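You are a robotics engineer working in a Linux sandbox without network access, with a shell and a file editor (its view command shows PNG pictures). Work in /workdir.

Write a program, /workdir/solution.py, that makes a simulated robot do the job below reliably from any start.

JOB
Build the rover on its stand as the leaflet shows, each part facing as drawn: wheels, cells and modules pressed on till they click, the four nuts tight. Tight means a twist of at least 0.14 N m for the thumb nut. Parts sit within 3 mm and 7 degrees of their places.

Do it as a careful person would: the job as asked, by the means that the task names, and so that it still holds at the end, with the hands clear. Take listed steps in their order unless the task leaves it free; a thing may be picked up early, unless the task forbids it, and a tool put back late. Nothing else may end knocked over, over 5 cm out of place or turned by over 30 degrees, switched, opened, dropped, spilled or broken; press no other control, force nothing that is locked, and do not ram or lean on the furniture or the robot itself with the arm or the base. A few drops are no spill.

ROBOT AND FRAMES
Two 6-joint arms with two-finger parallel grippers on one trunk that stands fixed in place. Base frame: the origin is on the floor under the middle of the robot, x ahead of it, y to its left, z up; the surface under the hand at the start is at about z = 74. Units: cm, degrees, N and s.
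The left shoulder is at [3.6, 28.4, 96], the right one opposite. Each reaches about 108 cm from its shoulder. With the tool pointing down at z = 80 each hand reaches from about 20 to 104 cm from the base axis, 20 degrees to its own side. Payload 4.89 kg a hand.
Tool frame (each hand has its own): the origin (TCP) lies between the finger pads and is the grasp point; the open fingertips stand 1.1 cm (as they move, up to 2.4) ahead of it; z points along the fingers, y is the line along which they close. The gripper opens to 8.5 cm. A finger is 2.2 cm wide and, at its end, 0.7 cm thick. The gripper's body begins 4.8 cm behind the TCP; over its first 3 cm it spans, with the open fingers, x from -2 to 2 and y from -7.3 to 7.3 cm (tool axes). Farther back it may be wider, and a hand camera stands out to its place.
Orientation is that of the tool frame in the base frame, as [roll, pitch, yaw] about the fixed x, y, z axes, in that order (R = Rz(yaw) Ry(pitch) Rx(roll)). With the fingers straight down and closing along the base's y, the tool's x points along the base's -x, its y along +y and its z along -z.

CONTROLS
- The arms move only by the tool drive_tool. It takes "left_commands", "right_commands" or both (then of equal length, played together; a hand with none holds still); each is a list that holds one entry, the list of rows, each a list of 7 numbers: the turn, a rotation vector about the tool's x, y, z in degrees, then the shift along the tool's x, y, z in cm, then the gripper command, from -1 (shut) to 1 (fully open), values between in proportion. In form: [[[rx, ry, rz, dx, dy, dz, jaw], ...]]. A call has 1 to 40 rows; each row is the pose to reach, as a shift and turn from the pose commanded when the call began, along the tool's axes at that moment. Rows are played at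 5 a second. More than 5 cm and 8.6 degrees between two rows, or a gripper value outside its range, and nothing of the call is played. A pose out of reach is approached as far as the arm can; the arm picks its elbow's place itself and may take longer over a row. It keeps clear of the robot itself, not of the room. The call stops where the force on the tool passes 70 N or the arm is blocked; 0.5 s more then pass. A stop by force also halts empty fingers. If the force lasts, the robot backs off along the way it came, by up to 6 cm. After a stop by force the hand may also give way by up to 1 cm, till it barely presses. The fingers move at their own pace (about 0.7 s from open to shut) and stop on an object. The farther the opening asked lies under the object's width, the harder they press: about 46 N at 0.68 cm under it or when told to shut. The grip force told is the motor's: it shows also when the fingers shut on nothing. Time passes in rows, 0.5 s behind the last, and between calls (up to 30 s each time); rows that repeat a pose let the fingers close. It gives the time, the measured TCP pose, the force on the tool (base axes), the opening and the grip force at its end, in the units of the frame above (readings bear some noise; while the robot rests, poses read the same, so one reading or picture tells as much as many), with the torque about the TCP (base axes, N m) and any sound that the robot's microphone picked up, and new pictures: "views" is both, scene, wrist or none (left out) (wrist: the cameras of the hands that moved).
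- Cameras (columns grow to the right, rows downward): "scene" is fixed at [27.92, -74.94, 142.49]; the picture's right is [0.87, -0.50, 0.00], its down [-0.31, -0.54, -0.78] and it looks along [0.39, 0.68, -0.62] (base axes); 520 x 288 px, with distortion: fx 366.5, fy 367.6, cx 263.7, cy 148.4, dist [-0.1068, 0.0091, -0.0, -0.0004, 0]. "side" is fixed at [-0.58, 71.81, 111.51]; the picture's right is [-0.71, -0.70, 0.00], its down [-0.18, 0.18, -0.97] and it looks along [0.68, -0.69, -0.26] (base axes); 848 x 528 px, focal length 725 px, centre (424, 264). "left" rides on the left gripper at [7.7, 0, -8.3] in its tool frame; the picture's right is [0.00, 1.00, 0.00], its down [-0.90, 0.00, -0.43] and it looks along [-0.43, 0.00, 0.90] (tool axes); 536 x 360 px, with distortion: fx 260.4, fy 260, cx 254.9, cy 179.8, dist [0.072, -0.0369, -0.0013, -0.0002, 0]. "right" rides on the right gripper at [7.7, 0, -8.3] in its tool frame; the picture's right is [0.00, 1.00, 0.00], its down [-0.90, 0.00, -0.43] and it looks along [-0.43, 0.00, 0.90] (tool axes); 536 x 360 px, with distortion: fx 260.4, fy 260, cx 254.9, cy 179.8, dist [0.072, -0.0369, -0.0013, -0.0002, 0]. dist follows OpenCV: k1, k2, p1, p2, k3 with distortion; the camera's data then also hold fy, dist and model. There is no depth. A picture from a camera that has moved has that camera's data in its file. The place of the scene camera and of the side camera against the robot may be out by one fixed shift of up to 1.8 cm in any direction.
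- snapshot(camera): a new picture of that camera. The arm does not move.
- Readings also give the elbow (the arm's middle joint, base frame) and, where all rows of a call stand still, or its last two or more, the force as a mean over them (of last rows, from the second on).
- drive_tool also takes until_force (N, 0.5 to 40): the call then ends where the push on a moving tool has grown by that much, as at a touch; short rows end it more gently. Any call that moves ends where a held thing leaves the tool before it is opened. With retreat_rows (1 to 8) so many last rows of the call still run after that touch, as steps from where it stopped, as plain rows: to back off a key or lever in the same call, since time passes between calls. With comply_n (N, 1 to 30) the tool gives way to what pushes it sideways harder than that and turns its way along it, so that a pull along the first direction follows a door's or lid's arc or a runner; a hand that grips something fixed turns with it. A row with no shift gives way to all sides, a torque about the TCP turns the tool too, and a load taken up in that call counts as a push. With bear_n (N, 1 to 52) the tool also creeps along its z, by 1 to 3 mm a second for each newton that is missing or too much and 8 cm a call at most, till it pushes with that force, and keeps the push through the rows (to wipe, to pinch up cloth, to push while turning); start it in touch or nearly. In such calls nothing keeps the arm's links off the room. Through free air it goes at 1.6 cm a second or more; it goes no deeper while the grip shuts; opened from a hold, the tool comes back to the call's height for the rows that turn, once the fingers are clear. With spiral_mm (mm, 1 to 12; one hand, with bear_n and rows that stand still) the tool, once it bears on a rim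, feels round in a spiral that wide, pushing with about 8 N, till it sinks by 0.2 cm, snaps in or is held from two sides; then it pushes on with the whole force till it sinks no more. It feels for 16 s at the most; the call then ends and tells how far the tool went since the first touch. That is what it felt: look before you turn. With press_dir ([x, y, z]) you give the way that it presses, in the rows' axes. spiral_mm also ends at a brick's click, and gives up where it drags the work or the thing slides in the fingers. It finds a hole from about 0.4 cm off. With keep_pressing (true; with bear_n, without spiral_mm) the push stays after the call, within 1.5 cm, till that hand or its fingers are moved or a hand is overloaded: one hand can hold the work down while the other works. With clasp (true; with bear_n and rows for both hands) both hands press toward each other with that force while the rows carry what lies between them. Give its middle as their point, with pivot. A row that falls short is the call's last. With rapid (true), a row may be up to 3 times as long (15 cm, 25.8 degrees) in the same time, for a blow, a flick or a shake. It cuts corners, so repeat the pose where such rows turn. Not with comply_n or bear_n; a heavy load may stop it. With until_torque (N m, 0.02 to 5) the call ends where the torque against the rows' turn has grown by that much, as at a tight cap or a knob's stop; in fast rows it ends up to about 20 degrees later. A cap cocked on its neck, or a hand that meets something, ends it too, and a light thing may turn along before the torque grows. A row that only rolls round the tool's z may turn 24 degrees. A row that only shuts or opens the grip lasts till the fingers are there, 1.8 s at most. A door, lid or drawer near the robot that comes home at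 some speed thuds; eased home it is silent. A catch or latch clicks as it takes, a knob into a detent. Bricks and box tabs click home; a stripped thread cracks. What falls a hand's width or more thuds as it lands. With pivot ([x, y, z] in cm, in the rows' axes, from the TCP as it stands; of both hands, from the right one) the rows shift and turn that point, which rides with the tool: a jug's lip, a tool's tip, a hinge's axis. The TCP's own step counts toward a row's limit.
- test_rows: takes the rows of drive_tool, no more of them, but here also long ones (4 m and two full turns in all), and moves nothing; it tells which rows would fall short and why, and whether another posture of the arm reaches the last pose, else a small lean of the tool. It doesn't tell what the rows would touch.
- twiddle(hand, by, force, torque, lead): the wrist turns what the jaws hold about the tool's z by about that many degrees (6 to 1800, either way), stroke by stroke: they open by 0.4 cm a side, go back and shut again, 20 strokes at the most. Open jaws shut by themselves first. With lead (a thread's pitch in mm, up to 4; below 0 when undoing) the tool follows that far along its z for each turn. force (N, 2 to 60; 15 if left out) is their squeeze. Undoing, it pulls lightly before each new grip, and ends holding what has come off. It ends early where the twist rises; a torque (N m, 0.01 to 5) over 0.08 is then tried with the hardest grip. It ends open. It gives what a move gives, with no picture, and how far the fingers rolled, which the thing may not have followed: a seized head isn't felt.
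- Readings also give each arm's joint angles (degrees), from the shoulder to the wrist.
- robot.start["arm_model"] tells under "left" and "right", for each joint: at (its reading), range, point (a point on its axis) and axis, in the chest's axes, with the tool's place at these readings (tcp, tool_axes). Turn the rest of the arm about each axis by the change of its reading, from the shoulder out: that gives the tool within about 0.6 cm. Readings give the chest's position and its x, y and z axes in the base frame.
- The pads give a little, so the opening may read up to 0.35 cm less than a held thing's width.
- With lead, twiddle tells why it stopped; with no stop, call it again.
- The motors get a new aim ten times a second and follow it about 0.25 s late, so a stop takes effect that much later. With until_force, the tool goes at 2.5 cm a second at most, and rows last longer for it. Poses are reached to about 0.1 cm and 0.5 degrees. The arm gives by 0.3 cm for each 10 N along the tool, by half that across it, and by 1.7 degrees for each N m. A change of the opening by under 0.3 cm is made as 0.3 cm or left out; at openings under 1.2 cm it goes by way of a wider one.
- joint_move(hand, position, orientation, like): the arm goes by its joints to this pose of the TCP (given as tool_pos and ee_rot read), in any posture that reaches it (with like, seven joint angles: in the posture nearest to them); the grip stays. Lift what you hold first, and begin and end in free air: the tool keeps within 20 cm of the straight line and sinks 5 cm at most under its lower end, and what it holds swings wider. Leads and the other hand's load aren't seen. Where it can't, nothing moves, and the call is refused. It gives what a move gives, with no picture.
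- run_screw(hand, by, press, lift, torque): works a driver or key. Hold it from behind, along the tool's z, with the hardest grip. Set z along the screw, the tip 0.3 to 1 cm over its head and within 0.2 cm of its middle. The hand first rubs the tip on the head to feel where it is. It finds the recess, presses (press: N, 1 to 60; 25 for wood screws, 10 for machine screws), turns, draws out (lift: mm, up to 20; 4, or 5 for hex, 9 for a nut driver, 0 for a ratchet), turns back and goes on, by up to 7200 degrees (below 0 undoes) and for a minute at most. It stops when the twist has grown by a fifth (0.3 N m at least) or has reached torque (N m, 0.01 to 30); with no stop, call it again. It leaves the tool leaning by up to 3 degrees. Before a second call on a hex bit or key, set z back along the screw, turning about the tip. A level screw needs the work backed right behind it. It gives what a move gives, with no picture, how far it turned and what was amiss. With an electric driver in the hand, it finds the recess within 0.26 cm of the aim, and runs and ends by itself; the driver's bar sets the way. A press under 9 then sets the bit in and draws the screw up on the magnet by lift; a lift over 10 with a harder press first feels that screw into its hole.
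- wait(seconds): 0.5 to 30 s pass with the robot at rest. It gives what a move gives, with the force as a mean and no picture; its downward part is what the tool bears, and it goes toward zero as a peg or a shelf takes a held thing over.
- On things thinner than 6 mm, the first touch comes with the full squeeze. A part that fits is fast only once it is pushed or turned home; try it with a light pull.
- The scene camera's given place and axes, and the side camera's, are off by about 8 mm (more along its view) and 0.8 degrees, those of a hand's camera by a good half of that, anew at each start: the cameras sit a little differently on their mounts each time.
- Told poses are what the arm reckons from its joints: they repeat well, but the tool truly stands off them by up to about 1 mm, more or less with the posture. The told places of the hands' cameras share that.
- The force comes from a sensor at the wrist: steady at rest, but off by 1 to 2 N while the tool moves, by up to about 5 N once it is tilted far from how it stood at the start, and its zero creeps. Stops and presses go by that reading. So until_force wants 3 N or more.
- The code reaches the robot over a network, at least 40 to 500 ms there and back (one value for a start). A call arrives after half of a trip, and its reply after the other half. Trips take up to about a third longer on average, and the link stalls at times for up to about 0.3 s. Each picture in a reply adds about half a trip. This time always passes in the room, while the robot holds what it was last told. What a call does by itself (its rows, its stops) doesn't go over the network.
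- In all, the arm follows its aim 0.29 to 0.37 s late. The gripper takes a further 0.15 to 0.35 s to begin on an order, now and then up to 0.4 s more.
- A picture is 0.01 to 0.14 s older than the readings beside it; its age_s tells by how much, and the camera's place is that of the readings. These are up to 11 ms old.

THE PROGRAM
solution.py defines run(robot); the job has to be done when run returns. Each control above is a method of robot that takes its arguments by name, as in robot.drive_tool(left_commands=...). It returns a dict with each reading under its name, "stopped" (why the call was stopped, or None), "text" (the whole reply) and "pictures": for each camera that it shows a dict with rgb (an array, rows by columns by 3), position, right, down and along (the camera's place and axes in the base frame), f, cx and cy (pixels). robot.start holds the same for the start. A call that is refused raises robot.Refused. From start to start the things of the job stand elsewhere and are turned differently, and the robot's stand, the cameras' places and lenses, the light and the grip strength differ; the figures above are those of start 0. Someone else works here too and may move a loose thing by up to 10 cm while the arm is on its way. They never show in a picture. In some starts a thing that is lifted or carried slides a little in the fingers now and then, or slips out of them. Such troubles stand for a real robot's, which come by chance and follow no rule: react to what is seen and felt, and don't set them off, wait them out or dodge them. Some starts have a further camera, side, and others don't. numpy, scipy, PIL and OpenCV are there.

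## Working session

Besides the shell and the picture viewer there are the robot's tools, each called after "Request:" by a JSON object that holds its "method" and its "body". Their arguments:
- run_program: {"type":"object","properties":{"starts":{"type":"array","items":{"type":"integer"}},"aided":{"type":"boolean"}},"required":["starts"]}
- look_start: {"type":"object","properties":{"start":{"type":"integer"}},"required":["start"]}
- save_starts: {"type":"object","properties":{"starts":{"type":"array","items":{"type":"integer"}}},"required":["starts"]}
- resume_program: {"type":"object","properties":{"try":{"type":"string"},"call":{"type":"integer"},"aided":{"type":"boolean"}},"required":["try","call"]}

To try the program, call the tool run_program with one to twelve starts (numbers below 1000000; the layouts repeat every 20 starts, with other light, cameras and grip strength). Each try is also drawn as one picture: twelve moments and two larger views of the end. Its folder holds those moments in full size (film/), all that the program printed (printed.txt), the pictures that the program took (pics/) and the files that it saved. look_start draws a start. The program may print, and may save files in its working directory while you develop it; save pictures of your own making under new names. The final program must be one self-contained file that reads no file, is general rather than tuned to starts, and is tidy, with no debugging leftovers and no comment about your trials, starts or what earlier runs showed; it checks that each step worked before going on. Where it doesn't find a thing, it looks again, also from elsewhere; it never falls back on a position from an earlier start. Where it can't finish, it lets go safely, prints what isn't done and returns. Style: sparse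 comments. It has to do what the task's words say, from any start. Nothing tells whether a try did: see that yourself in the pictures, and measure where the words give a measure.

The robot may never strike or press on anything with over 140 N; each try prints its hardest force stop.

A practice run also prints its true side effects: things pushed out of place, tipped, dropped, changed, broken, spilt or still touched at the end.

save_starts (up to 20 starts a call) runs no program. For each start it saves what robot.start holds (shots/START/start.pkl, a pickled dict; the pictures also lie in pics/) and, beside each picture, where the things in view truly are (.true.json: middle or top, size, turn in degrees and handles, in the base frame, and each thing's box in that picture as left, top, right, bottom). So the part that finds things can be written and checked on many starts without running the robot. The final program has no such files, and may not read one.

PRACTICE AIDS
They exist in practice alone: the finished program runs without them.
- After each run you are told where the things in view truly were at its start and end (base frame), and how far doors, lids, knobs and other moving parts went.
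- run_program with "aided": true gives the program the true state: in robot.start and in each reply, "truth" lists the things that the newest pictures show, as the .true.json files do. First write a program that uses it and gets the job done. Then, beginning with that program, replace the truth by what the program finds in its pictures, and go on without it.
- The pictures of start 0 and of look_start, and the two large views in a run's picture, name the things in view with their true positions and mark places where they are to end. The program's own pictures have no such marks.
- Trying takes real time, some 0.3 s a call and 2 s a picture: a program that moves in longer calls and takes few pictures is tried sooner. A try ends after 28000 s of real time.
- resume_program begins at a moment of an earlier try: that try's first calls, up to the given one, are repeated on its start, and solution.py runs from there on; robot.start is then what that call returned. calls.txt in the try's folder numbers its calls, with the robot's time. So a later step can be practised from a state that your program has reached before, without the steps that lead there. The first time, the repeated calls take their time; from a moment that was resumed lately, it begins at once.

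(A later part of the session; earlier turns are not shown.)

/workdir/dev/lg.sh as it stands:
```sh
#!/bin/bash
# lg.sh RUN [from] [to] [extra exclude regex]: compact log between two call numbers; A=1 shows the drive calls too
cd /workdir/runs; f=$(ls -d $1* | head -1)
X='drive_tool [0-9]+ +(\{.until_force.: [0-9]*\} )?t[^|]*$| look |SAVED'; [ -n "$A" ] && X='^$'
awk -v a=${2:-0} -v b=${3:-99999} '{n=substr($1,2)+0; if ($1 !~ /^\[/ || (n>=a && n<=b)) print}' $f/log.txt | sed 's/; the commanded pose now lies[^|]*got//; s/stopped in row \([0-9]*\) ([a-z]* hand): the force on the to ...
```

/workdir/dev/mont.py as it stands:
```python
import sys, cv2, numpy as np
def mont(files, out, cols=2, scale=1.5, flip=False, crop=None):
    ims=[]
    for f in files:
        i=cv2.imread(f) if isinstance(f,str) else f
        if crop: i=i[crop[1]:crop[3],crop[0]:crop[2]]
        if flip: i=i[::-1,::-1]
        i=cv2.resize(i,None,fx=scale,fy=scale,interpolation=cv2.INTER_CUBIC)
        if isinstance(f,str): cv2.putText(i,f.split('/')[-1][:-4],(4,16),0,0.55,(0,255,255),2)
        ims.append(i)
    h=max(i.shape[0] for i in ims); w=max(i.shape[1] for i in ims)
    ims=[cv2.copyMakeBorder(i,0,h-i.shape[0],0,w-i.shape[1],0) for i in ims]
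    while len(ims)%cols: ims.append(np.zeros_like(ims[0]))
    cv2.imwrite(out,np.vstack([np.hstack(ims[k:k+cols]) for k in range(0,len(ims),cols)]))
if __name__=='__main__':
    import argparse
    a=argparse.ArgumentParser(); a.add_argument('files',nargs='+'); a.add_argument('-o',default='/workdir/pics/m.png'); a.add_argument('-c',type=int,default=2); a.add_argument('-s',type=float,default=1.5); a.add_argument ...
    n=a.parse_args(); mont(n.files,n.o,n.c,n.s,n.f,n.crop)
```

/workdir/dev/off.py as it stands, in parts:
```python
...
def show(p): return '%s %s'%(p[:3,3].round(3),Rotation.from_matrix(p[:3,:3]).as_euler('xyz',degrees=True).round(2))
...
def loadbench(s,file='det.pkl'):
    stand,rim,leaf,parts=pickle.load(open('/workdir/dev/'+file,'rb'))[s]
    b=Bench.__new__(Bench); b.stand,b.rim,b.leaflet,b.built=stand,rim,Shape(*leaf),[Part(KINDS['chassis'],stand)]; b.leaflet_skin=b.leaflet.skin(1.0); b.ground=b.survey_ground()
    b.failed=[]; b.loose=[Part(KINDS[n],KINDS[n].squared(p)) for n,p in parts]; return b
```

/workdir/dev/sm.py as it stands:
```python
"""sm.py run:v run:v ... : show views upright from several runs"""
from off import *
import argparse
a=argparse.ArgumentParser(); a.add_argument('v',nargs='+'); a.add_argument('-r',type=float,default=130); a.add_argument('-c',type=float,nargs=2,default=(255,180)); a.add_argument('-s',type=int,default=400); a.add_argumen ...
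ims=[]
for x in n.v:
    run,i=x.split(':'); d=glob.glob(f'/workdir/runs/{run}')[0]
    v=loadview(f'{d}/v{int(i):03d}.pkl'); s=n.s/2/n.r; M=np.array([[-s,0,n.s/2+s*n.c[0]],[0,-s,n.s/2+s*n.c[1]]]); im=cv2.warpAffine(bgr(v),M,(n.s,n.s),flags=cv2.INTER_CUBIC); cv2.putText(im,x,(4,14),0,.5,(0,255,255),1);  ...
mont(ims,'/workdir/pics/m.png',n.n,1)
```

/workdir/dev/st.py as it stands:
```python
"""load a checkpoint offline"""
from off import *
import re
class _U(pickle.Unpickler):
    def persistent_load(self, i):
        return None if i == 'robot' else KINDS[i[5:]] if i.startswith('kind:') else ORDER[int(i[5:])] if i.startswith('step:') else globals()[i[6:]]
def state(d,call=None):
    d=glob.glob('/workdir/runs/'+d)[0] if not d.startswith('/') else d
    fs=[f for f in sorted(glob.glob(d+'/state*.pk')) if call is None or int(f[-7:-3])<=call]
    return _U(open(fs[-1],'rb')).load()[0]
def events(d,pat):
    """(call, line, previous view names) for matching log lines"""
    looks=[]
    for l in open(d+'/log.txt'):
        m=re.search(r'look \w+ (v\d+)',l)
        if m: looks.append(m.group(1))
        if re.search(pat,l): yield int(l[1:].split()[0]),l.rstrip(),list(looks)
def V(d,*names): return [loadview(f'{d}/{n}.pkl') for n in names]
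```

```bash
cd /workdir; W=420 dev/lg.sh 020_start9 451 490 ; grep -n -i "drop\|left the tool" runs/020_start9/log.txt | cut -c1-250; cat runs/020_start9/printed.txt | head -30
```

```text
[451] realign d[0.015 0.032 -0.] r[0. 0. 0.23] 0.41
[451] CHECK nut d[0.008 -0.075 -0.045] r[-0.69 0.49 -0.01] [0.09 0.84] 0.54 True
[451] SETBACK no grip is free
[460] LOOKED; missing []
[460] plan nut [48.572 2.143 73.683] [-0.58 -0.5 0.01] left 0.98 [48.547 2.173 76.596] [-179.94 0.76 135.] -> [73.292 2.666 83.473] [-179.94 0.01 165.09] seat
[465] inspected nut d[-0.029 0.037 0.017] r[0.58 0.49 -0.] [48.542 2.18 73.7] [-0. -0.01 0.] [2.62 0.58 0.98]
[465] plan nut [48.542 2.18 73.7] [-0. -0.01 0.] left 0.83 [48.542 2.18 76.613] [180. 0.01 150.] -> [73.292 2.666 83.473] [-179.94 0.01 165.09] seat
[467] regrasp fit d[-0.001 -0.002 0.006] r[-0. -0.01 -0.]
[468] at grasp d[-0.021 -0.028 0.001] r[-0.13 -0.02 0.]
[470] hold [0.014 0.001 2.916] [179.81 0.32 150.] pre d[0.013 -0.039 0.002] r[0.1 -0.46 -0.] free d[0.019 -0. -0.032] r[0. -0.51 0.] 0.35
[473] review d[-0.086 0.004 0.079] r[0.02 -0.4 0.] aside 0.020 0.31 0.35
[473] realign d[0.128 0.014 -0.] r[-0.01 0. -0.14] 0.39
[473] left 1.90 F 0.0 d[-0.134 0.029 1.897] r[-0.14 -0.03 0.25] False
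[475] left 0.69 F 0.6 d[0.006 0.019 0.687] r[-0.14 -0.03 0.25] False
[475] left 0.69 F 0.6 d[0.006 0.019 0.687] r[-0.14 -0.03 0.25] False
[477] l twiddle {'hand': 'left', 'by': 1500, 'force': 20, 'torque': 0.2, 'lead': 1.0} t1538 [73.46 2.67 84.04] F [0.1 0.2 -0.4] T [0.02 -0.01 0.03] w 1.27 g 43.6 | fingers rolled: 520.0 | strokes: 4 | stopped: the grip shut on nothing
[477] twiddle d[0.028 0.01 0.569] r[-0.1 0.32 19.95]
[477] SETBACK it does not get tight
[487] LOOKED; missing []
[487] hemmed in nut [73.345 2.643 81.892] [178.89 -0.71 0.01] None
[487] SETBACK no grip is free
558:[367 725s]    l drive_tool 7  t773 [56.96 -6.16 85.45] F [ 0.5 -0.5  0.3] T [0.05 0.06 0.02] w 0.0 g 31.5 | stopped in row 7 (left hand): the held thing left the tool; the commanded pose is now the measured one
559:[367 725s] SETBACK the left hand stopped in row 7 (left hand): the held thing left the tool
nut: the left hand stopped in row 7 (left hand): the held thing left the tool
nut: no grip is free
nut: it does not get tight
nut: no grip is free
nut: no grip is free
nut: no grip is free
nut: no grip is free
nut: no grip is free
nut: it does not get tight
nut: no grip is free
nut: no grip is free
nut: no grip is free
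nut: no grip is free
nut: no grip is free
nut: no grip is free
nut: it does not get tight
nut: it does not get tight
Stopped: the nut could not be put in. Not in place: nut, board, driver, sonar, radio
```

```bash
cd /workdir; grep -n " look " runs/020_start9/log.txt | awk '{n=substr($1,index($1,"[")+1)+0; if (n>=451 && n<=490) print}' | cut -c1-60
```

```text
693:[451 1876s] look right v143 [-56.84  -2.24 -89.06] age 0
701:[454 1885s] look left v144 [-43.74  -2.2  -90.84] age 0.
703:[456 1887s] look left v145 [-47.32   2.31 -90.82] age 0.
705:[458 1891s] look left v146 [-47.28  -6.69 -90.84] age 0.
707:[460 1893s] look left v147 [-52.02  -5.26 -90.9 ] age 0.
712:[463 1898s] look left v148 [-48.72  -2.25 -82.22] age 0.
714:[465 1900s] look left v149 [-48.78  -1.96 -82.19] age 0.
718:[467 1902s] look left v150 [-48.52  -2.16 -81.1 ] age 0.
723:[470 1906s] look left v151 [-48.52  -2.15 -76.62] age 0.
727:[473 1912s] look left v152 [-73.33  -2.68 -85.37] age 0.
742:[480 2026s] look left v153 [-68.77  -2.66 -90.83] age 0.
744:[482 2028s] look left v154 [-72.15   1.9  -90.8 ] age 0.
746:[484 2030s] look left v155 [-72.28  -7.22 -90.83] age 0.
749:[487 2034s] look left v156 [-77.02   0.32 -90.85] age 0.
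755:[489 2045s] look left v157 [-68.71  -2.64 -90.85] age 0.
```

```bash
cd /workdir/dev; OMP_NUM_THREADS=1 python3 sm.py 020_start9:148 020_start9:149 020_start9:150 020_start9:151 020_start9:152 020_start9:153 020_start9:154 020_start9:155 -r 60 -s 400
```

```text
(no output)
```

View /workdir/pics/m.png

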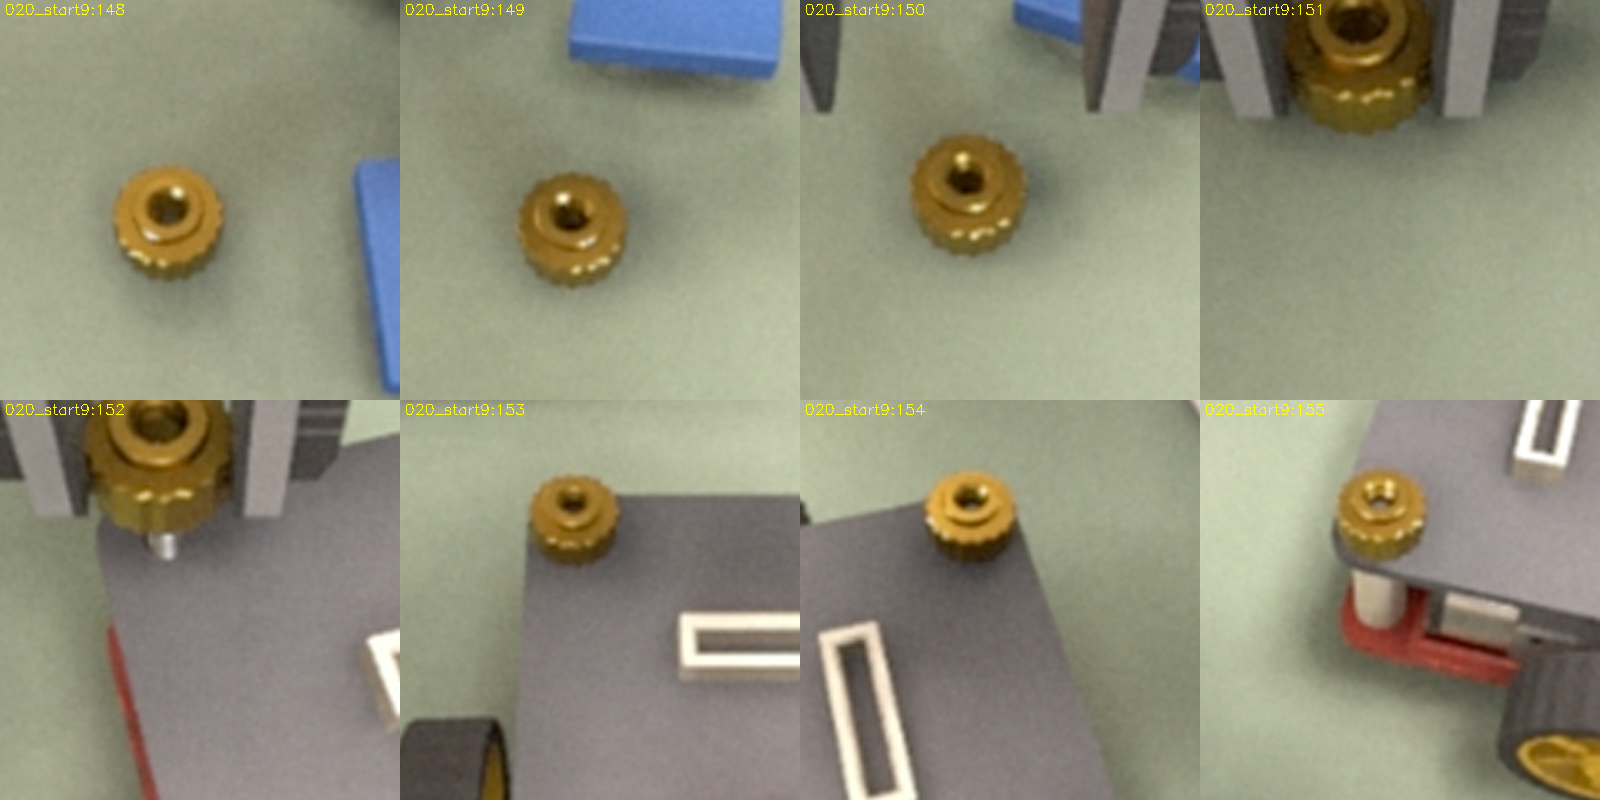

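```bash
cd /workdir; W=260 dev/lg.sh 020_start15 0 99999 'left -?[0-9]|realign|review|regrasp|at grasp|hold |bore|drive_tool|twiddle' | awk 'NR<4 || /board|driver|SETB|LOOKED/' | head -70; cat src/e_search.py
```

```text
[42] FOUND deck wheel wheel motor motor board cell cell sonar radio spacer driver spacer spacer spacer nut nut nut nut missing []
[42] hemmed in cell [55.053 28.676 74.917] [0.4 0. -43.43] <<run_path>.Part object at 0x7fd11f02a6d0>
[46] inspected cell d[-0.028 0. -0.025] r[-0.29 0.28 -0.13] [55.025 28.676 74.892] [-0.01 0. -43.56] [2.92 0.64 0.64]
[46] hemmed in driver [52.631 6.635 74.813] [1.93 80.72 164.02] None
[425] plan board [68.625 2.808 74.68] [0.45 0.41 -109.25] right 0.17 [68.604 2.798 76.817] [179.59 0.45 160.74] -> [59.775 18.045 83.524] [179.9 0.02 -90.1] seat
[430] SETBACK the board is not where it was
[436] inspected board d[-0.034 -0.041 -0.094] r[-0.34 -0.05 0.04] [70.734 -5.129 74.73] [0.08 21.22 -109.07] [2.57 0.59 0.4]
[455] CHECK board d[-0.02 -0.031 0.054] r[-0.25 -0.31 0.11] [0.07 0.41] 0.56 True
[455] SETBACK no grip is free
[463] LOOKED; missing []
[463] hemmed in driver [52.608 6.614 74.773] [3.96 81.6 165.86] None
[463] SETBACK no grip is free
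[471] LOOKED; missing []
[471] hemmed in driver [52.596 6.624 74.788] [4.36 81.9 166.36] None
[471] SETBACK no grip is free
[479] LOOKED; missing []
[479] hemmed in driver [52.598 6.628 74.771] [2.87 81.52 164.87] None
[479] SETBACK no grip is free
[487] LOOKED; missing []
[487] hemmed in driver [52.596 6.625 74.785] [4.31 81.46 166.24] None
[487] SETBACK no grip is free
[495] LOOKED; missing []
[495] hemmed in driver [52.607 6.639 74.771] [-4.54 -81.61 -13.45] None
[495] SETBACK no grip is free
[503] LOOKED; missing []
[503] hemmed in driver [52.599 6.613 74.75] [6.1 81.52 167.94] None
[503] SETBACK no grip is free
[511] LOOKED; missing []
[511] hemmed in driver [52.588 6.624 74.772] [-5.3 -81.36 -12.83] None
[511] SETBACK no grip is free
[519] LOOKED; missing []
[519] hemmed in driver [52.61 6.628 74.768] [4.19 81.62 165.99] None
[519] SETBACK no grip is free
[527] LOOKED; missing []
[527] hemmed in driver [52.592 6.629 74.787] [5.27 81.63 167.27] None
[527] SETBACK no grip is free
[535] LOOKED; missing []
[535] hemmed in driver [52.604 6.615 74.774] [5.91 81.72 167.86] None
[535] SETBACK no grip is free


# ---------------------------------------------------------------- finding parts

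TINT = np.array([[1 / 3, 1 / 3, 1 / 3], [1, -1, 0], [0, -1, 1]])
TINT_LOW, TINT_STEP, TINT_BINS = np.array([-2.0, -1.1, -1.5]), np.array([0.1, 0.02, 0.025]), (28, 120, 104)
SURE = 3.0


def tint(colours):
    """Brightness, redness and blueness on a log scale."""
    return np.log(colours + 0.1) @ TINT.T


def likelihoods():
    """For every colour bin, how much likelier each material is than just anything (log)."""
    grid = (np.indices(TINT_BINS).reshape(3, -1).T + 0.5) * TINT_STEP + TINT_LOW
    table = np.zeros((len(grid), len(MATERIALS)), np.float32)
    for m, name in enumerate(MATERIALS):
        for cluster in np.array(LOOKS[name][1:]) / 100:
            root = np.zeros((3, 3))
            root[np.tril_indices(3)] = cluster[4:]
            square = (np.linalg.solve(root, (grid - cluster[1:4]).T) ** 2).sum(0)
            table[:, m] += cluster[0] * 0.075 / np.prod(np.diag(root)) * (1 + square / 5) ** -4
    return np.log(table + 0.03)


def colour_bins(view):
    bins = np.clip(((tint(view.image) - TINT_LOW) / TINT_STEP).astype(int), 0, np.array(TINT_BINS) - 1)
    return np.ravel_multi_index(np.moveaxis(bins, -1, 0), TINT_BINS).astype(np.int32)


class Backdrop:
    """What a view should show without the loose parts, and how well that explains each pixel."""

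    def __init__(self, view, things, leaflet, rim):
        self.view, self.eye, self.code = view, view.pose[:3, 3], colour_bins(view)
        height, width = self.code.shape
        pixels = np.indices((height // 2, width // 2)).reshape(2, -1).T[:, ::-1] * 2 + 0.5
        self.rays = view.rays(pixels)
        self.depth = (TABLE - self.eye[2]) / np.minimum(self.rays[:, 2], -0.01)
        spots = (self.eye + self.rays * self.depth[:, None])[:, :2]
        self.label = np.where(np.all((spots > rim[0]) & (spots < rim[1]), axis=1), 0, -1)
        self.paint(leaflet, -1)
        self.paint(view.hand(), -1)
        self.paint(things)
        self.explain()

    def paint(self, shape, label=None):
        depth, hit, _ = shape.cast(self.eye, self.rays)
        front = depth < self.depth
        self.depth[front], self.label[front] = depth[front], shape.material[hit[front]] if label is None else label

    def explain(self):
        height, width = self.code.shape
        label = np.pad(self.label.reshape(height // 2, width // 2).repeat(2, 0).repeat(2, 1), 2, 'edge')
        self.base = np.full(self.code.shape, -np.inf, np.float32)
        for row, column in ((0, 2), (4, 2), (2, 0), (2, 4)):
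            near = label[row:row + height, column:column + width]
            self.base = np.maximum(self.base, np.where(near < 0, np.inf, LIKELIHOOD[self.code, near]))

    def gain(self, points, material):
        """How much better the material explains the picture at each point, and whether that point is seen."""
        pixels = self.view.project(points)
        inside = self.view.contains(pixels, 1)
        column, row = np.moveaxis((pixels * inside[..., None] + 0.5).astype(int), -1, 0)
        base = self.base[row, column]
        depth = self.depth[row // 2 * (self.code.shape[1] // 2) + column // 2]
        seen = inside & (base < np.inf) & (np.linalg.norm(points - self.eye, axis=-1) < depth + 0.6)
        return np.clip(LIKELIHOOD[self.code[row, column], material] - base, -SURE, SURE) * seen, seen

    def seeds(self, kind):
        """Places where unexplained patches of the kind's colours lie, with their areas."""
        marked = (LIKELIHOOD[:, kind.keys].max(1) > LIKELIHOOD_BEST - 1)[self.code] & (LIKELIHOOD_BEST[self.code] > self.base + 2)
        marked = cv2.morphologyEx(marked.astype(np.uint8), cv2.MORPH_OPEN, np.ones((2, 2)))
        _, _, stats, middles = cv2.connectedComponentsWithStats(cv2.morphologyEx(marked, cv2.MORPH_CLOSE, np.ones((3, 3))))
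        for area, (column, row) in zip(stats[1:, 4], middles[1:]):
            cell = int(row) // 2 * (self.code.shape[1] // 2) + int(column) // 2
            ray = self.rays[cell]
            depth = self.depth[cell] + kind.key_height / min(ray[2], -0.3)
            if area * (depth / self.view.f) ** 2 > kind.least_patch and depth < 60:
                yield self.eye + depth * ray, area


def sphere(count):
    z, around = spaced(count, 1), 2.39996 * np.arange(count)
    return np.c_[np.sqrt(1 - z * z) * np.cos(around), np.sqrt(1 - z * z) * np.sin(around), z]


BEARINGS = sphere(160)


@functools.cache
def sprites(kind):
    """For each bearing: sample points on what is seen of the part, their materials, and the area seen."""
    grid = np.stack(np.meshgrid(spaced(36, 1), spaced(36, 1), [0]), -1).reshape(-1, 3) * kind.radius
    rows = []
    for bearing in BEARINGS:
        eye = kind.middle + 300 * bearing
        rays = unit(apply(swing(Z, bearing) @ spin(Z, 27), grid) + kind.middle - eye)
        depth, hit, _ = kind.shape.cast(eye, rays)
        hits = np.nonzero(hit >= 0)[0]
        chosen = hits[np.linspace(0, len(hits) - 1, 110).astype(int)]
        rows.append((eye + rays[chosen] * depth[chosen, None], kind.shape.material[hit[chosen]], len(hits) * (kind.radius / 18) ** 2))
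    return [np.array(column) for column in zip(*rows)]


def likeness(kind, poses, backdrops):
    """For each pose: the evidence that the part lies so, and the area of it that the views could see."""
    points, materials, areas = sprites(kind)
    turn, place = poses[:, :3, :3], poses[:, :3, 3]
    evidence, area = np.zeros((2, len(poses)))
    for backdrop in backdrops:
        bearing = (np.einsum('ni,nij->nj', backdrop.eye - place - turn @ kind.middle, turn) @ BEARINGS.T).argmax(1)
        gain, seen = backdrop.gain(points[bearing] @ turn.transpose(0, 2, 1) + place[:, None], materials[bearing])
        evidence += gain.mean(1) * areas[bearing]
        area += seen.mean(1) * areas[bearing]
    return evidence, area


@functools.cache
def resting(kind):
    """The corners of the part's hull, and the unlike ways in which it can lie on a table."""
    hull = ConvexHull(kind.skin)
    ups, weight = [], kind.middle
    faces = np.unique(np.round(hull.equations, 3), axis=0)
    for face in faces[np.argsort(-faces[:, :3] @ weight - faces[:, 3])]:
        support = kind.skin[kind.skin @ face[:3] + face[3] > -0.03]
        flat = apply(swing(face[:3], Z), support - weight)[:, :2]
        if ConvexHull(flat, qhull_options='QJ').equations[:, 2].max() < 0.12:
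            if all(angle(apply(same, face[:3]), -up) > 9 for up in ups for same in kind.same):
                ups.append(-face[:3])
    corners = kind.skin[np.unique((kind.skin @ sphere(300).T).argmax(0))]
    return np.vstack([corners, kind.skin[::len(kind.skin) // 40]]), [swing(up, Z) for up in ups]


class Ground:
    """Heights of what loose parts may lie on."""
    CELL = 0.25

    def __init__(self, stand, shapes):
        self.corner, self.maps = stand[:2, 3] - 30, []
        cells = np.c_[np.indices((240, 240)).reshape(2, -1).T * self.CELL + self.corner, np.full(240 ** 2, TABLE)]
        eye = stand[:3, 3] + 3000 * Z
        rays = unit(cells - eye)
        for shape in shapes:
            self.maps.append(np.maximum(eye[2] + shape.cast(eye, rays)[0] * rays[:, 2], TABLE).reshape(240, 240))

    def height(self, points, layer):
        cell = np.clip(((points[..., :2] - self.corner) / self.CELL + 0.5).astype(int), 0, 239)
        return self.maps[layer][cell[..., 0], cell[..., 1]]

    def settle(self, kind, poses):
        """Lowers each pose till the part touches: the chassis if its middle is over that, else table or trays."""
        points = resting(kind)[0] @ poses[:, :3, :3].transpose(0, 2, 1) + poses[:, None, :3, 3]
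        aboard = self.height(poses[:, :3, :3] @ kind.middle + poses[:, :3, 3], 1) > TABLE + 2
        floor = np.where(aboard[:, None], self.height(points, 1), self.height(points, 0))
        poses[:, 2, 3] += (floor - points[..., 2]).max(1)
        return poses


def jostled(kind, poses, count, tilt, turn, cm, random):
    """Random neighbours of the poses, turned about the part's middle."""
    poses = poses[random.integers(len(poses), size=count)]
    spread = np.radians([tilt, tilt, turn]) * np.c_[np.tile(random.random((count, 1)) < 0.5, 2), np.ones(count)]
    middle = poses[:, :3, :3] @ kind.middle + poses[:, :3, 3] + random.normal(size=(count, 3)) * cm
    poses[:, :3, :3] = Rotation.from_rotvec(random.normal(size=(count, 3)) * spread).as_matrix() @ poses[:, :3, :3]
    poses[:, :3, 3] = middle - poses[:, :3, :3] @ kind.middle
    return poses


def search(kind, seed, backdrops, ground, known=()):
    """A few unlike poses near the seed in which the part explains the pictures, the best first."""
    random = np.random.default_rng(0)
    step = 0.25 + kind.radius / 7
    offsets = [np.array([x, y, 0]) * step for x in (-1, 0, 1) for y in (-1, 0, 1)]
    turned = [spin(Z, yaw) @ rest for rest in resting(kind)[1]
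              for yaw in range(0, 1 if kind.axis is not None and abs(apply(rest, kind.axis)[2]) > 0.99 else 360, 15)]
    poses = np.array(turned).repeat(len(offsets), 0)
    poses[:, :3, 3] = seed + np.tile(offsets, (len(turned), 1)) - poses[:, :3, :3] @ kind.key_middle
    poses = np.array([*ground.settle(kind, poses), *(pose for pose in known if gap(pose, shift(seed))[0] < 4)])
    evidence = likeness(kind, poses, backdrops)[0]
    results, least = [], max(0, 0.5 * evidence.max())
    while len(results) < 3 and evidence.max() > least:
        best = poses[evidence.argmax()][None]
        evidence[kind.turn_between(best[0], poses) < 35] = 0
        for scale in (1, 0.7, 0.5, 0.3):
            best = np.vstack([best, ground.settle(kind, jostled(kind, best, 80, 10 * scale, 10 * scale, 0.6 * step * scale, random))])
            scores = likeness(kind, best, backdrops)[0]
            best = best[np.argsort(-scores)[:5]]
        results.append((scores.max(), best[0]))
    return [pose for _, pose in sorted(results, key=lambda result: -result[0])]


def proof(kind, pose, backdrops):
    """Like likeness(), for one pose and pixel by pixel."""
    shape, middle, evidence, area = kind.shape.at(pose), apply(pose, kind.middle), 0.0, 1e-6
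    for backdrop in backdrops:
        rays = backdrop.rays[backdrop.rays @ (middle - backdrop.eye) > np.sqrt(abs(np.sum((middle - backdrop.eye) ** 2) - kind.radius ** 2))]
        depth, hit, _ = shape.cast(backdrop.eye, rays)
        depth, rays, hit = depth[hit >= 0], rays[hit >= 0], hit[hit >= 0]
        gain, seen = backdrop.gain(backdrop.eye + rays * depth[:, None], shape.material[hit])
        patch = (2 * depth / backdrop.view.f) ** 2 * (rays @ backdrop.view.pose[:3, 2]) ** 3
        evidence, area = evidence + gain @ patch, area + seen @ patch
    return evidence, area


LIKELIHOOD = likelihoods()
LIKELIHOOD_BEST = LIKELIHOOD.max(1)
```

```bash
cd /workdir; grep -n " look " runs/020_start15/log.txt | awk '{n=substr($1,index($1,"[")+1)+0; if (n>=455 && n<=471) print}' | cut -c1-40;  cd dev; OMP_NUM_THREADS=1 python3 sm.py 020_start15:135 020_start15:136 020_start15:137 020_start15:138 -r 120 -s 400; cat off.py; cat t11.py
```

```text
718:[455 2280s] look left v139 [-59.97 -
725:[457 2286s] look left v140 [-47.29  
727:[459 2289s] look left v141 [-50.8   
729:[461 2292s] look left v142 [-50.75 -
731:[463 2294s] look left v143 [-55.61  
737:[465 2309s] look left v144 [-47.32  
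739:[467 2312s] look left v145 [-50.73  
741:[469 2315s] look left v146 [-50.73 -
743:[471 2318s] look left v147 [-55.56  
"""offline helpers"""
import sys,glob,pickle,json,time,os; sys.path.insert(0,'/workdir/dev')
import numpy as np
for _f in sorted(glob.glob('/workdir/src/[a-z]_*.py')): exec(compile(open(_f).read(),_f,'exec'))
from mont import mont
def log(*a): pass
def dtw(a, b):
    t = twist_between(a, b); return 'd%s r%s' % (t[3:].round(3), np.degrees(t[:3]).round(2))
np.set_printoptions(precision=3,suppress=True,linewidth=170)
SURVEYS={int(d.split('start')[1]):d for d in sorted(glob.glob('/workdir/runs/00[67]_start*'))}
def loadview(f,mounts=None):
    p=pickle.load(open(f,'rb')); r=p['reading']; hand=p['hand']
    v=View(p,mounts[hand] if mounts else p['mount'],frame(Rotation.from_euler('xyz',r[hand+'_ee_rot'],degrees=True).as_matrix(),r[hand+'_tool_pos']),r[hand+'_opening']); v.name=f.split('/')[-1][:-4]; v.side=hand; v.extra=p; return v
def loadrun(d,mounts=None): return [loadview(f,mounts) for f in sorted(glob.glob(d+'/v*.pkl'))]
def show(p): return '%s %s'%(p[:3,3].round(3),Rotation.from_matrix(p[:3,:3]).as_euler('xyz',degrees=True).round(2))
def bgr(v): return np.clip(255*(np.maximum(v.image,0)*v.table/255)**0.75,0,255)[:,:,::-1].astype(np.uint8)
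def draw(v,items,scenery=(),size=420,r=None,c=None):
    """items: [(shape,pose)]; zoomed on the first"""
    E=[(Edges(v,sh,pose,scenery,2),pose) for sh,pose in items]
    e,pose=E[0]
    uv=v.project(apply(pose,e.points)) if len(e.points) else v.project(pose[None,:3,3]); c=(uv.min(0)+uv.max(0))/2 if c is None else c; r=r or max(np.ptp(uv,axis=0).max()/2*1.25,15); s=size/2/r
    M=np.array([[-s,0,size/2+s*c[0]],[0,-s,size/2+s*c[1]]])
    im=cv2.warpAffine(bgr(v),M,(size,size),flags=cv2.INTER_CUBIC)
    for e,pose in E:
      if len(e.points):
        uv=v.project(apply(pose,e.points)); _,w,_=e.match(apply(pose,e.points),0.8)
        for p,n,ww in zip(uv,e.normal,w):
          t=n[::-1]*(1,-1); a,b=[tuple(int(16*q) for q in M@np.r_[p+k*t,1]) for k in(-.8,.8)]
          cv2.line(im,a,b,(0,255,0) if ww>.25 else (255,0,255),1,cv2.LINE_AA,4)
    cv2.putText(im,getattr(v,'name',''),(4,14),0,.5,(0,255,255),1)
    return im
def truth(s):
    out={}
    for f in glob.glob(f'/workdir/shots/{s}/pics/*.true.json'):
        for t in json.load(open(f))['things']: out[(t['name'],tuple(t['centre']))]=t
    return list(out.values())
class FakeRobot:
    def __init__(self,s): self.start=pickle.load(open(f'/workdir/shots/{s}/start.pkl','rb'))
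def loadbench(s,file='det.pkl'):
    stand,rim,leaf,parts=pickle.load(open('/workdir/dev/'+file,'rb'))[s]
    b=Bench.__new__(Bench); b.stand,b.rim,b.leaflet,b.built=stand,rim,Shape(*leaf),[Part(KINDS['chassis'],stand)]; b.leaflet_skin=b.leaflet.skin(1.0); b.ground=b.survey_ground()
    b.failed=[]; b.loose=[Part(KINDS[n],KINDS[n].squared(p)) for n,p in parts]; return b
from off import *
t=time.time(); print({k.name:len(grasps(k)[0]) for k in KINDS.values() if k.grips},time.time()-t)
if len(sys.argv)<2:
  for k in KINDS.values(): print(k.name,[(r[2,:3].round(2).tolist(),round(float(m),2)) for r,m in zip(*resting(k)[1:])])
def sim(b,H):
    line=[]
    for step in ORDER:
        seat=step.seat(b)
        k=seat.kind; txt=[]; t=time.time()
        for n in range(7):
            parts=sorted((p for p in b.loose if p.kind is k),key=lambda p:route_guess(b,p,seat,H))
            p,h=plan(b,parts,seat,H)
            if p is None: txt.append('NONE'); b.loose.remove(parts[0]); break
            pl=h.target.place
            txt.append('%s%s%.1f(%d/%d)%s'%('' if p.kind is k else '['+p.kind.name+']',h.hand.name[0],h.cost,angle(h.start[:3,2],-Z),angle(h.end[:3,2],-Z),'' if pl is seat else 'slot' if pl.depth else 'tab'))
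            if pl is seat: b.loose.remove(p); break
            p.pose=pl.pose
        b.built.append(Part(k,seat.pose)); t=time.time()-t
        if len(txt)>1 or k.name in SLOTS or t>2 or 'NONE' in txt or h.cost>1.5: line.append(k.name+' '+'>'.join(txt)+(' %ds'%t if t>2 else ''))
    return ', '.join(line)
def route_guess(b,p,seat,H):
    room=Room(b,[p]); return best_hop(Stop(Place(p.kind,p.pose),room,H),Stop(seat,room,H)).cost
if __name__=='__main__':
  for s in map(int,sys.argv[1:]):
    b=loadbench(s,'gt.pkl'); R=FakeRobot(s); H=[Hand(R,n) for n in HANDS]; t=time.time()
    print(s,sim(b,H),round(time.time()-t,1),flush=True)
```

```bash
cd /workdir/dev; OMP_NUM_THREADS=1 python3 sm.py 020_start15:140 020_start15:141 020_start15:142 020_start15:143 -r 120 -s 400
```

```text
(no output)
```

View /workdir/pics/m.png

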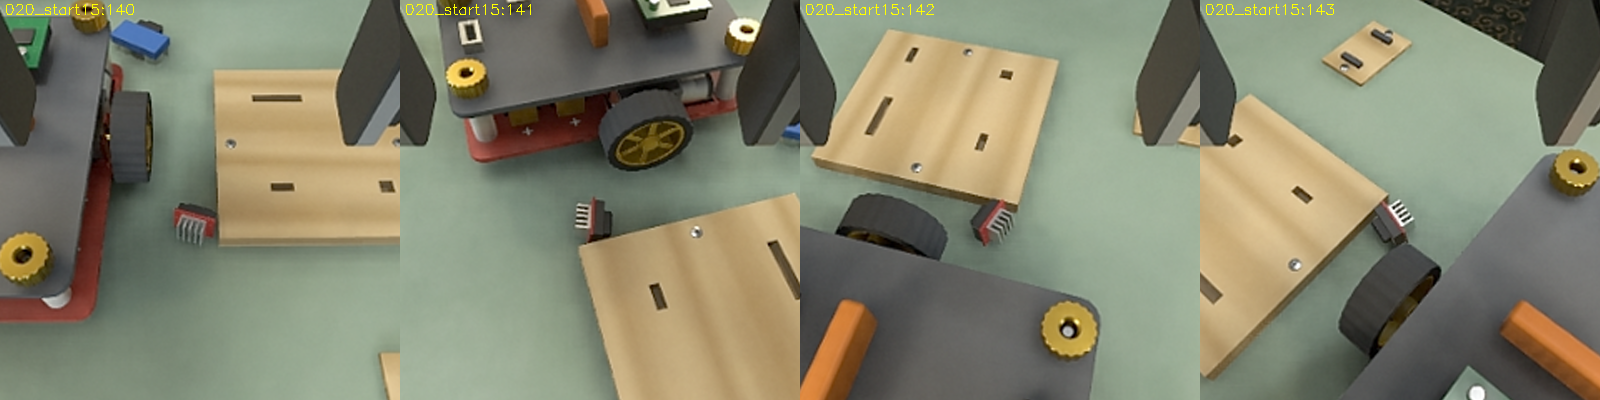

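```bash
cd /workdir/dev; OMP_NUM_THREADS=1 python3 -c "
from st import *
b=loadbench(15,'gt.pkl')
for p in b.loose:
    if p.kind.name in('driver','board'): print(p.kind.name,show(p.pose))
print(show(b.stand))
"; cd ..; for s in 12 14 10 13; do echo == $s; W=230 dev/lg.sh 020_start$s 0 99999 'left -?[0-9]|realign|review|regrasp|at grasp|hold |bore|twiddle' | grep -B2 -A3 SETBACK | head -60; done
```

```text
== 12
[94] inspected board d[0.041 0.018 -0.047] r[-0.26 0.5 -0.06] [55.998 -6.909 74.702] [0.02 0.01 -88.49] [2.66 0.44 0.35]
[101] l drive_tool 11 t208 [44.31 -28.56 83.74] F [-1. 0.2 0.5] T [-0.02 -0.13 0.01] w 3.15 g 2.1 | stopped in row 8 (left hand): the held thing left the tool; the commanded pose is now the measured one
[101] SETBACK the left hand stopped in row 8 (left hand): the held thing left the tool
[113] SETBACK the board is not where it was
[124] LOOKED; missing []
[124] plan wheel [41.236 26.491 77.105] [0.42 0. -179.85] right 0.35 [41.236 26.499 78.136] [-180. -0.42 -89.85] -> [56.551 -4.342 78.738] [179.98 -0.04 -89.96] seat
[130] inspected wheel d[-0.021 -0.037 0.069] r[0. 0.64 179.65] [41.215 26.454 77.174] [0.01 0. -0.19] [2.41 0.46 0.99]
--
[438] plan nut [73.102 -30.989 73.99] [-0.01 -0.01 0.] right 0.39 [73.101 -30.989 76.904] [-179.99 0.01 -180.] -> [63.38 7.513 83.475] [-179.93 0.06 -150.47] seat
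[458] CHECK nut d[0.058 -0.007 -0.016] r[0.84 -2.24 -0.01] [0.06 2.39] 0.55 True
[458] SETBACK no grip is free
[467] LOOKED; missing []
[467] SETBACK no grip is free
[476] LOOKED; missing []
[481] inspected board d[0.037 0.029 0.012] r[0.51 -0.32 0.46] [47.182 -20.271 74.73] [0.47 -20.64 -92.89] [2.47 0.45 0.39]
[481] SETBACK no grip is free
[492] LOOKED; missing []
[492] SETBACK no grip is free
[501] LOOKED; missing []
[501] SETBACK no grip is free
[510] LOOKED; missing []
[510] SETBACK no grip is free
[519] LOOKED; missing []
[524] inspected board d[0.022 0.024 0.085] r[0.41 -0.1 0.49] [47.171 -20.271 74.784] [0.34 -20.84 -92.92] [2.45 0.46 0.39]
[524] plan board [47.171 -20.271 74.784] [0.34 -20.84 -92.92] right 2.68 [47.203 -19.344 77.221] [-159.16 0.32 177.2] -> [59.826 3.023 83.958] [179.98 -0.02 -89.73] seat
== 14
[379] plan nut [47.974 -34.131 74.019] [0. -0. -0.] right 0.39 [47.974 -34.131 76.688] [180. 0. 165.] -> [68.459 8.528 83.265] [179.9 -0.13 -149.45] seat
[399] CHECK nut d[-0.045 -0.02 0.098] r[-1.07 1.08 0.01] [0.11 1.52] 0.5 True
[399] SETBACK no grip is free
[408] LOOKED; missing []
[413] inspected nut d[0.034 0.002 0.035] r[0.35 -1.71 0.] [41.772 7.151 74.005] [0.07 -2.21 -0.] [2.66 0.48 0.79]
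[433] CHECK nut d[0.034 0.057 -0.028] r[1.96 -1.88 0.01] [0.07 2.71] 0.57 True
--
[507] plan sonar [56.435 -19.542 75.196] [177.51 -89.96 118.61] right 2.51 [55.129 -16.879 76.7] [-180. -45.04 -63.88] -> [65.647 -4.287 78.178] [-179.93 44.88 -179.93] layover
[514] r drive_tool 20 t1779 [63.62 -6.64 84.34] F [2.1 1.1 1.9] T [-0.04 0.41 -0.18] w 0.4 g 1.7 | stopped in row 15 (right hand): the held thing left the tool; the commanded pose is now the measured one
[514] SETBACK the right hand stopped in row 15 (right hand): the held thing left the tool
[525] LOOKED; missing []
[530] inspected sonar d[0.094 0.115 0.027] r[1.02 -0.33 0.35] [71.6 -7.573 75.201] [-179.35 -89.99 50.7] [2.85 0.54 0.75]
[544] plan sonar [67.133 -4.313 75.261] [-0.01 -0.27 -179.88] right 0.71 [66.907 -4.314 78.38] [179.99 -0.27 -179.88] -> [52.551 12.914 84.562] [-179.99 0.17 -0.1] seat
== 10
[194] inspected cell d[0.03 0.003 -0.083] r[-0. -0. 0.2] [74.223 32.82 74.897] [-0.01 0. 75.75] [2.94 0.6 0.51]
[201] l drive_tool 16 t384 [70.36 28.21 86.23] F [0.7 0.4 0.2] T [-0.05 0.12 0.01] w 0.0 g 33.0 | stopped in row 5 (left hand): the held thing left the tool; the commanded pose is now the measured one
[201] SETBACK the left hand stopped in row 5 (left hand): the held thing left the tool
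[212] LOOKED; missing []
[216] SETBACK the cell is not where it was
[221] inspected cell d[0.137 -0.284 -0.027] r[-1.19 1.21 -0.62] [67.42 26.995 74.884] [0. 0. 134.07] [2.94 0.51 0.5]
[234] l drive_tool 6 t454 [57.62 13.05 79.59] F [-3.8 1.4 13.2] T [0.06 0.08 0.] w 1.84 g 40.7 | heard: snap
[241] CHECK cell d[0.016 0.056 0.113] r[0.93 -0.01 0.91] [0.13 1.3] 0.57 True
--
[554] inspected sonar d[0.061 -0.014 0.061] r[0.71 -4.88 0.33] [45.069 -33.163 75.198] [160.25 -89.98 -176.62] [2.9 0.53 0.49]
[555] l drive_tool 9 t1743 [42.35 -32.35 82.75] F [0.6 -0.8 0.4] T [0.12 0.15 0.05] w 5.8 g 0.1 | left hand out of reach, approached as far as the arm can: row 7 (row 7: the arm would meet the other arm; short by 0.2 cm and 6.0 de
[555] SETBACK the left hand falls short
[561] inspected sonar d[0.033 0.024 0.008] r[-0.01 0.02 0.36] [45.103 -33.139 75.206] [-139.41 -89.99 123.4] [2.86 0.56 0.39]
[562] l drive_tool 10 t1764 [42.53 -32.41 82.8] F [0.4 -0.8 0.6] T [0.11 0.13 0.05] w 5.8 g 0.0 | left hand out of reach, approached as far as the arm can: row 8 (row 8: the arm would meet the other arm; short by 0.2 cm and 6.0 de
[562] SETBACK the left hand falls short
[567] inspected sonar d[0.009 0.013 -0.004] r[0.01 0. 0.] [45.112 -33.127 75.202] [-171.69 -89.99 155.68] [2.88 0.58 0.]
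[580] plan sonar [47.536 -32.282 75.192] [140.21 -89.83 129.91] right 2.44 [47.527 -29.313 76.69] [-179.84 -45.13 -89.99] -> [65.71 -4.26 78.18] [179.97 45.01 -179.97] layover
[585] inspected sonar d[-0.02 0.097 -0.001] r[0.1 0.11 0.3] [47.516 -32.185 75.19] [-172.31 -89.97 82.73] [2.9 0.58 0.51]
== 13
[203] inspected cell d[0.037 -0.007 -0.115] r[-0.01 -0. 0.05] [58.775 40.178 74.886] [-0.01 0. 14.94] [2.94 0.6 0.63]
[210] l drive_tool 13 t494 [58.92 32.92 86.25] F [1.5 0.3 1.6] T [-0.07 0.24 -0.01] w 0.0 g 31.3 | stopped in row 4 (left hand): the held thing left the tool; the commanded pose is now the measured one
[210] SETBACK the left hand stopped in row 4 (left hand): the held thing left the tool
[221] LOOKED; missing []
[225] inspected cell d[0.025 0.001 -0.076] r[-0.11 -0.03 -0.06] [57.927 41.427 74.895] [0.01 0. 15.67] [2.96 0.63 0.62]
[227] SETBACK the cell is not where it was
[237] LOOKED; missing []
[241] inspected cell d[-0.013 0.044 -0.077] r[0.04 -0.06 0.01] [67.278 36.987 74.885] [0.01 0. 120.82] [2.94 0.67 0.79]
[253] l drive_tool 6 t603 [59.4 7.99 79.65] F [0.4 0.4 3.8] T [-0.05 0.24 0.07] w 1.84 g 38.7 | heard: snap
--
[431] MISS [0.139 0.141 0.]
[437] MISS [-0.139 -0.141 0.]
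[438] SETBACK it does not go in
[446] plan deck [65.555 -37.407 75.387] [0.2 -0.25 17.76] right 1.16 [65.547 -37.419 77.936] [179.75 -0.2 107.76] -> [65.025 8.071 83.187] [179.99 -0.13 89.64] seat
[450] inspected deck d[-0.008 0.11 -0.992] r[-0.24 0.17 -0.08] [65.547 -37.298 74.395] [0.03 -0.01 17.68] [2.91 0.56 0.66]
[450] plan deck [65.547 -37.298 74.395] [0.03 -0.01 17.68] right 1.15 [65.547 -37.299 76.944] [179.99 -0.03 107.68] -> [65.025 8.071 83.187] [179.99 -0.13 89.64] seatTraceback (most recent call last):
  File "<string>", line 3, in <module>
    b=loadbench(15,'gt.pkl')
  File "/workdir/dev/off.py", line 40, in loadbench
    stand,rim,leaf,parts=pickle.load(open('/workdir/dev/'+file,'rb'))[s]
                         ~~~~~~~~~~~~~~~~~~~~~~~~~~~~~~~~~~~~~~~~~~~~^^^
KeyError: 15
```

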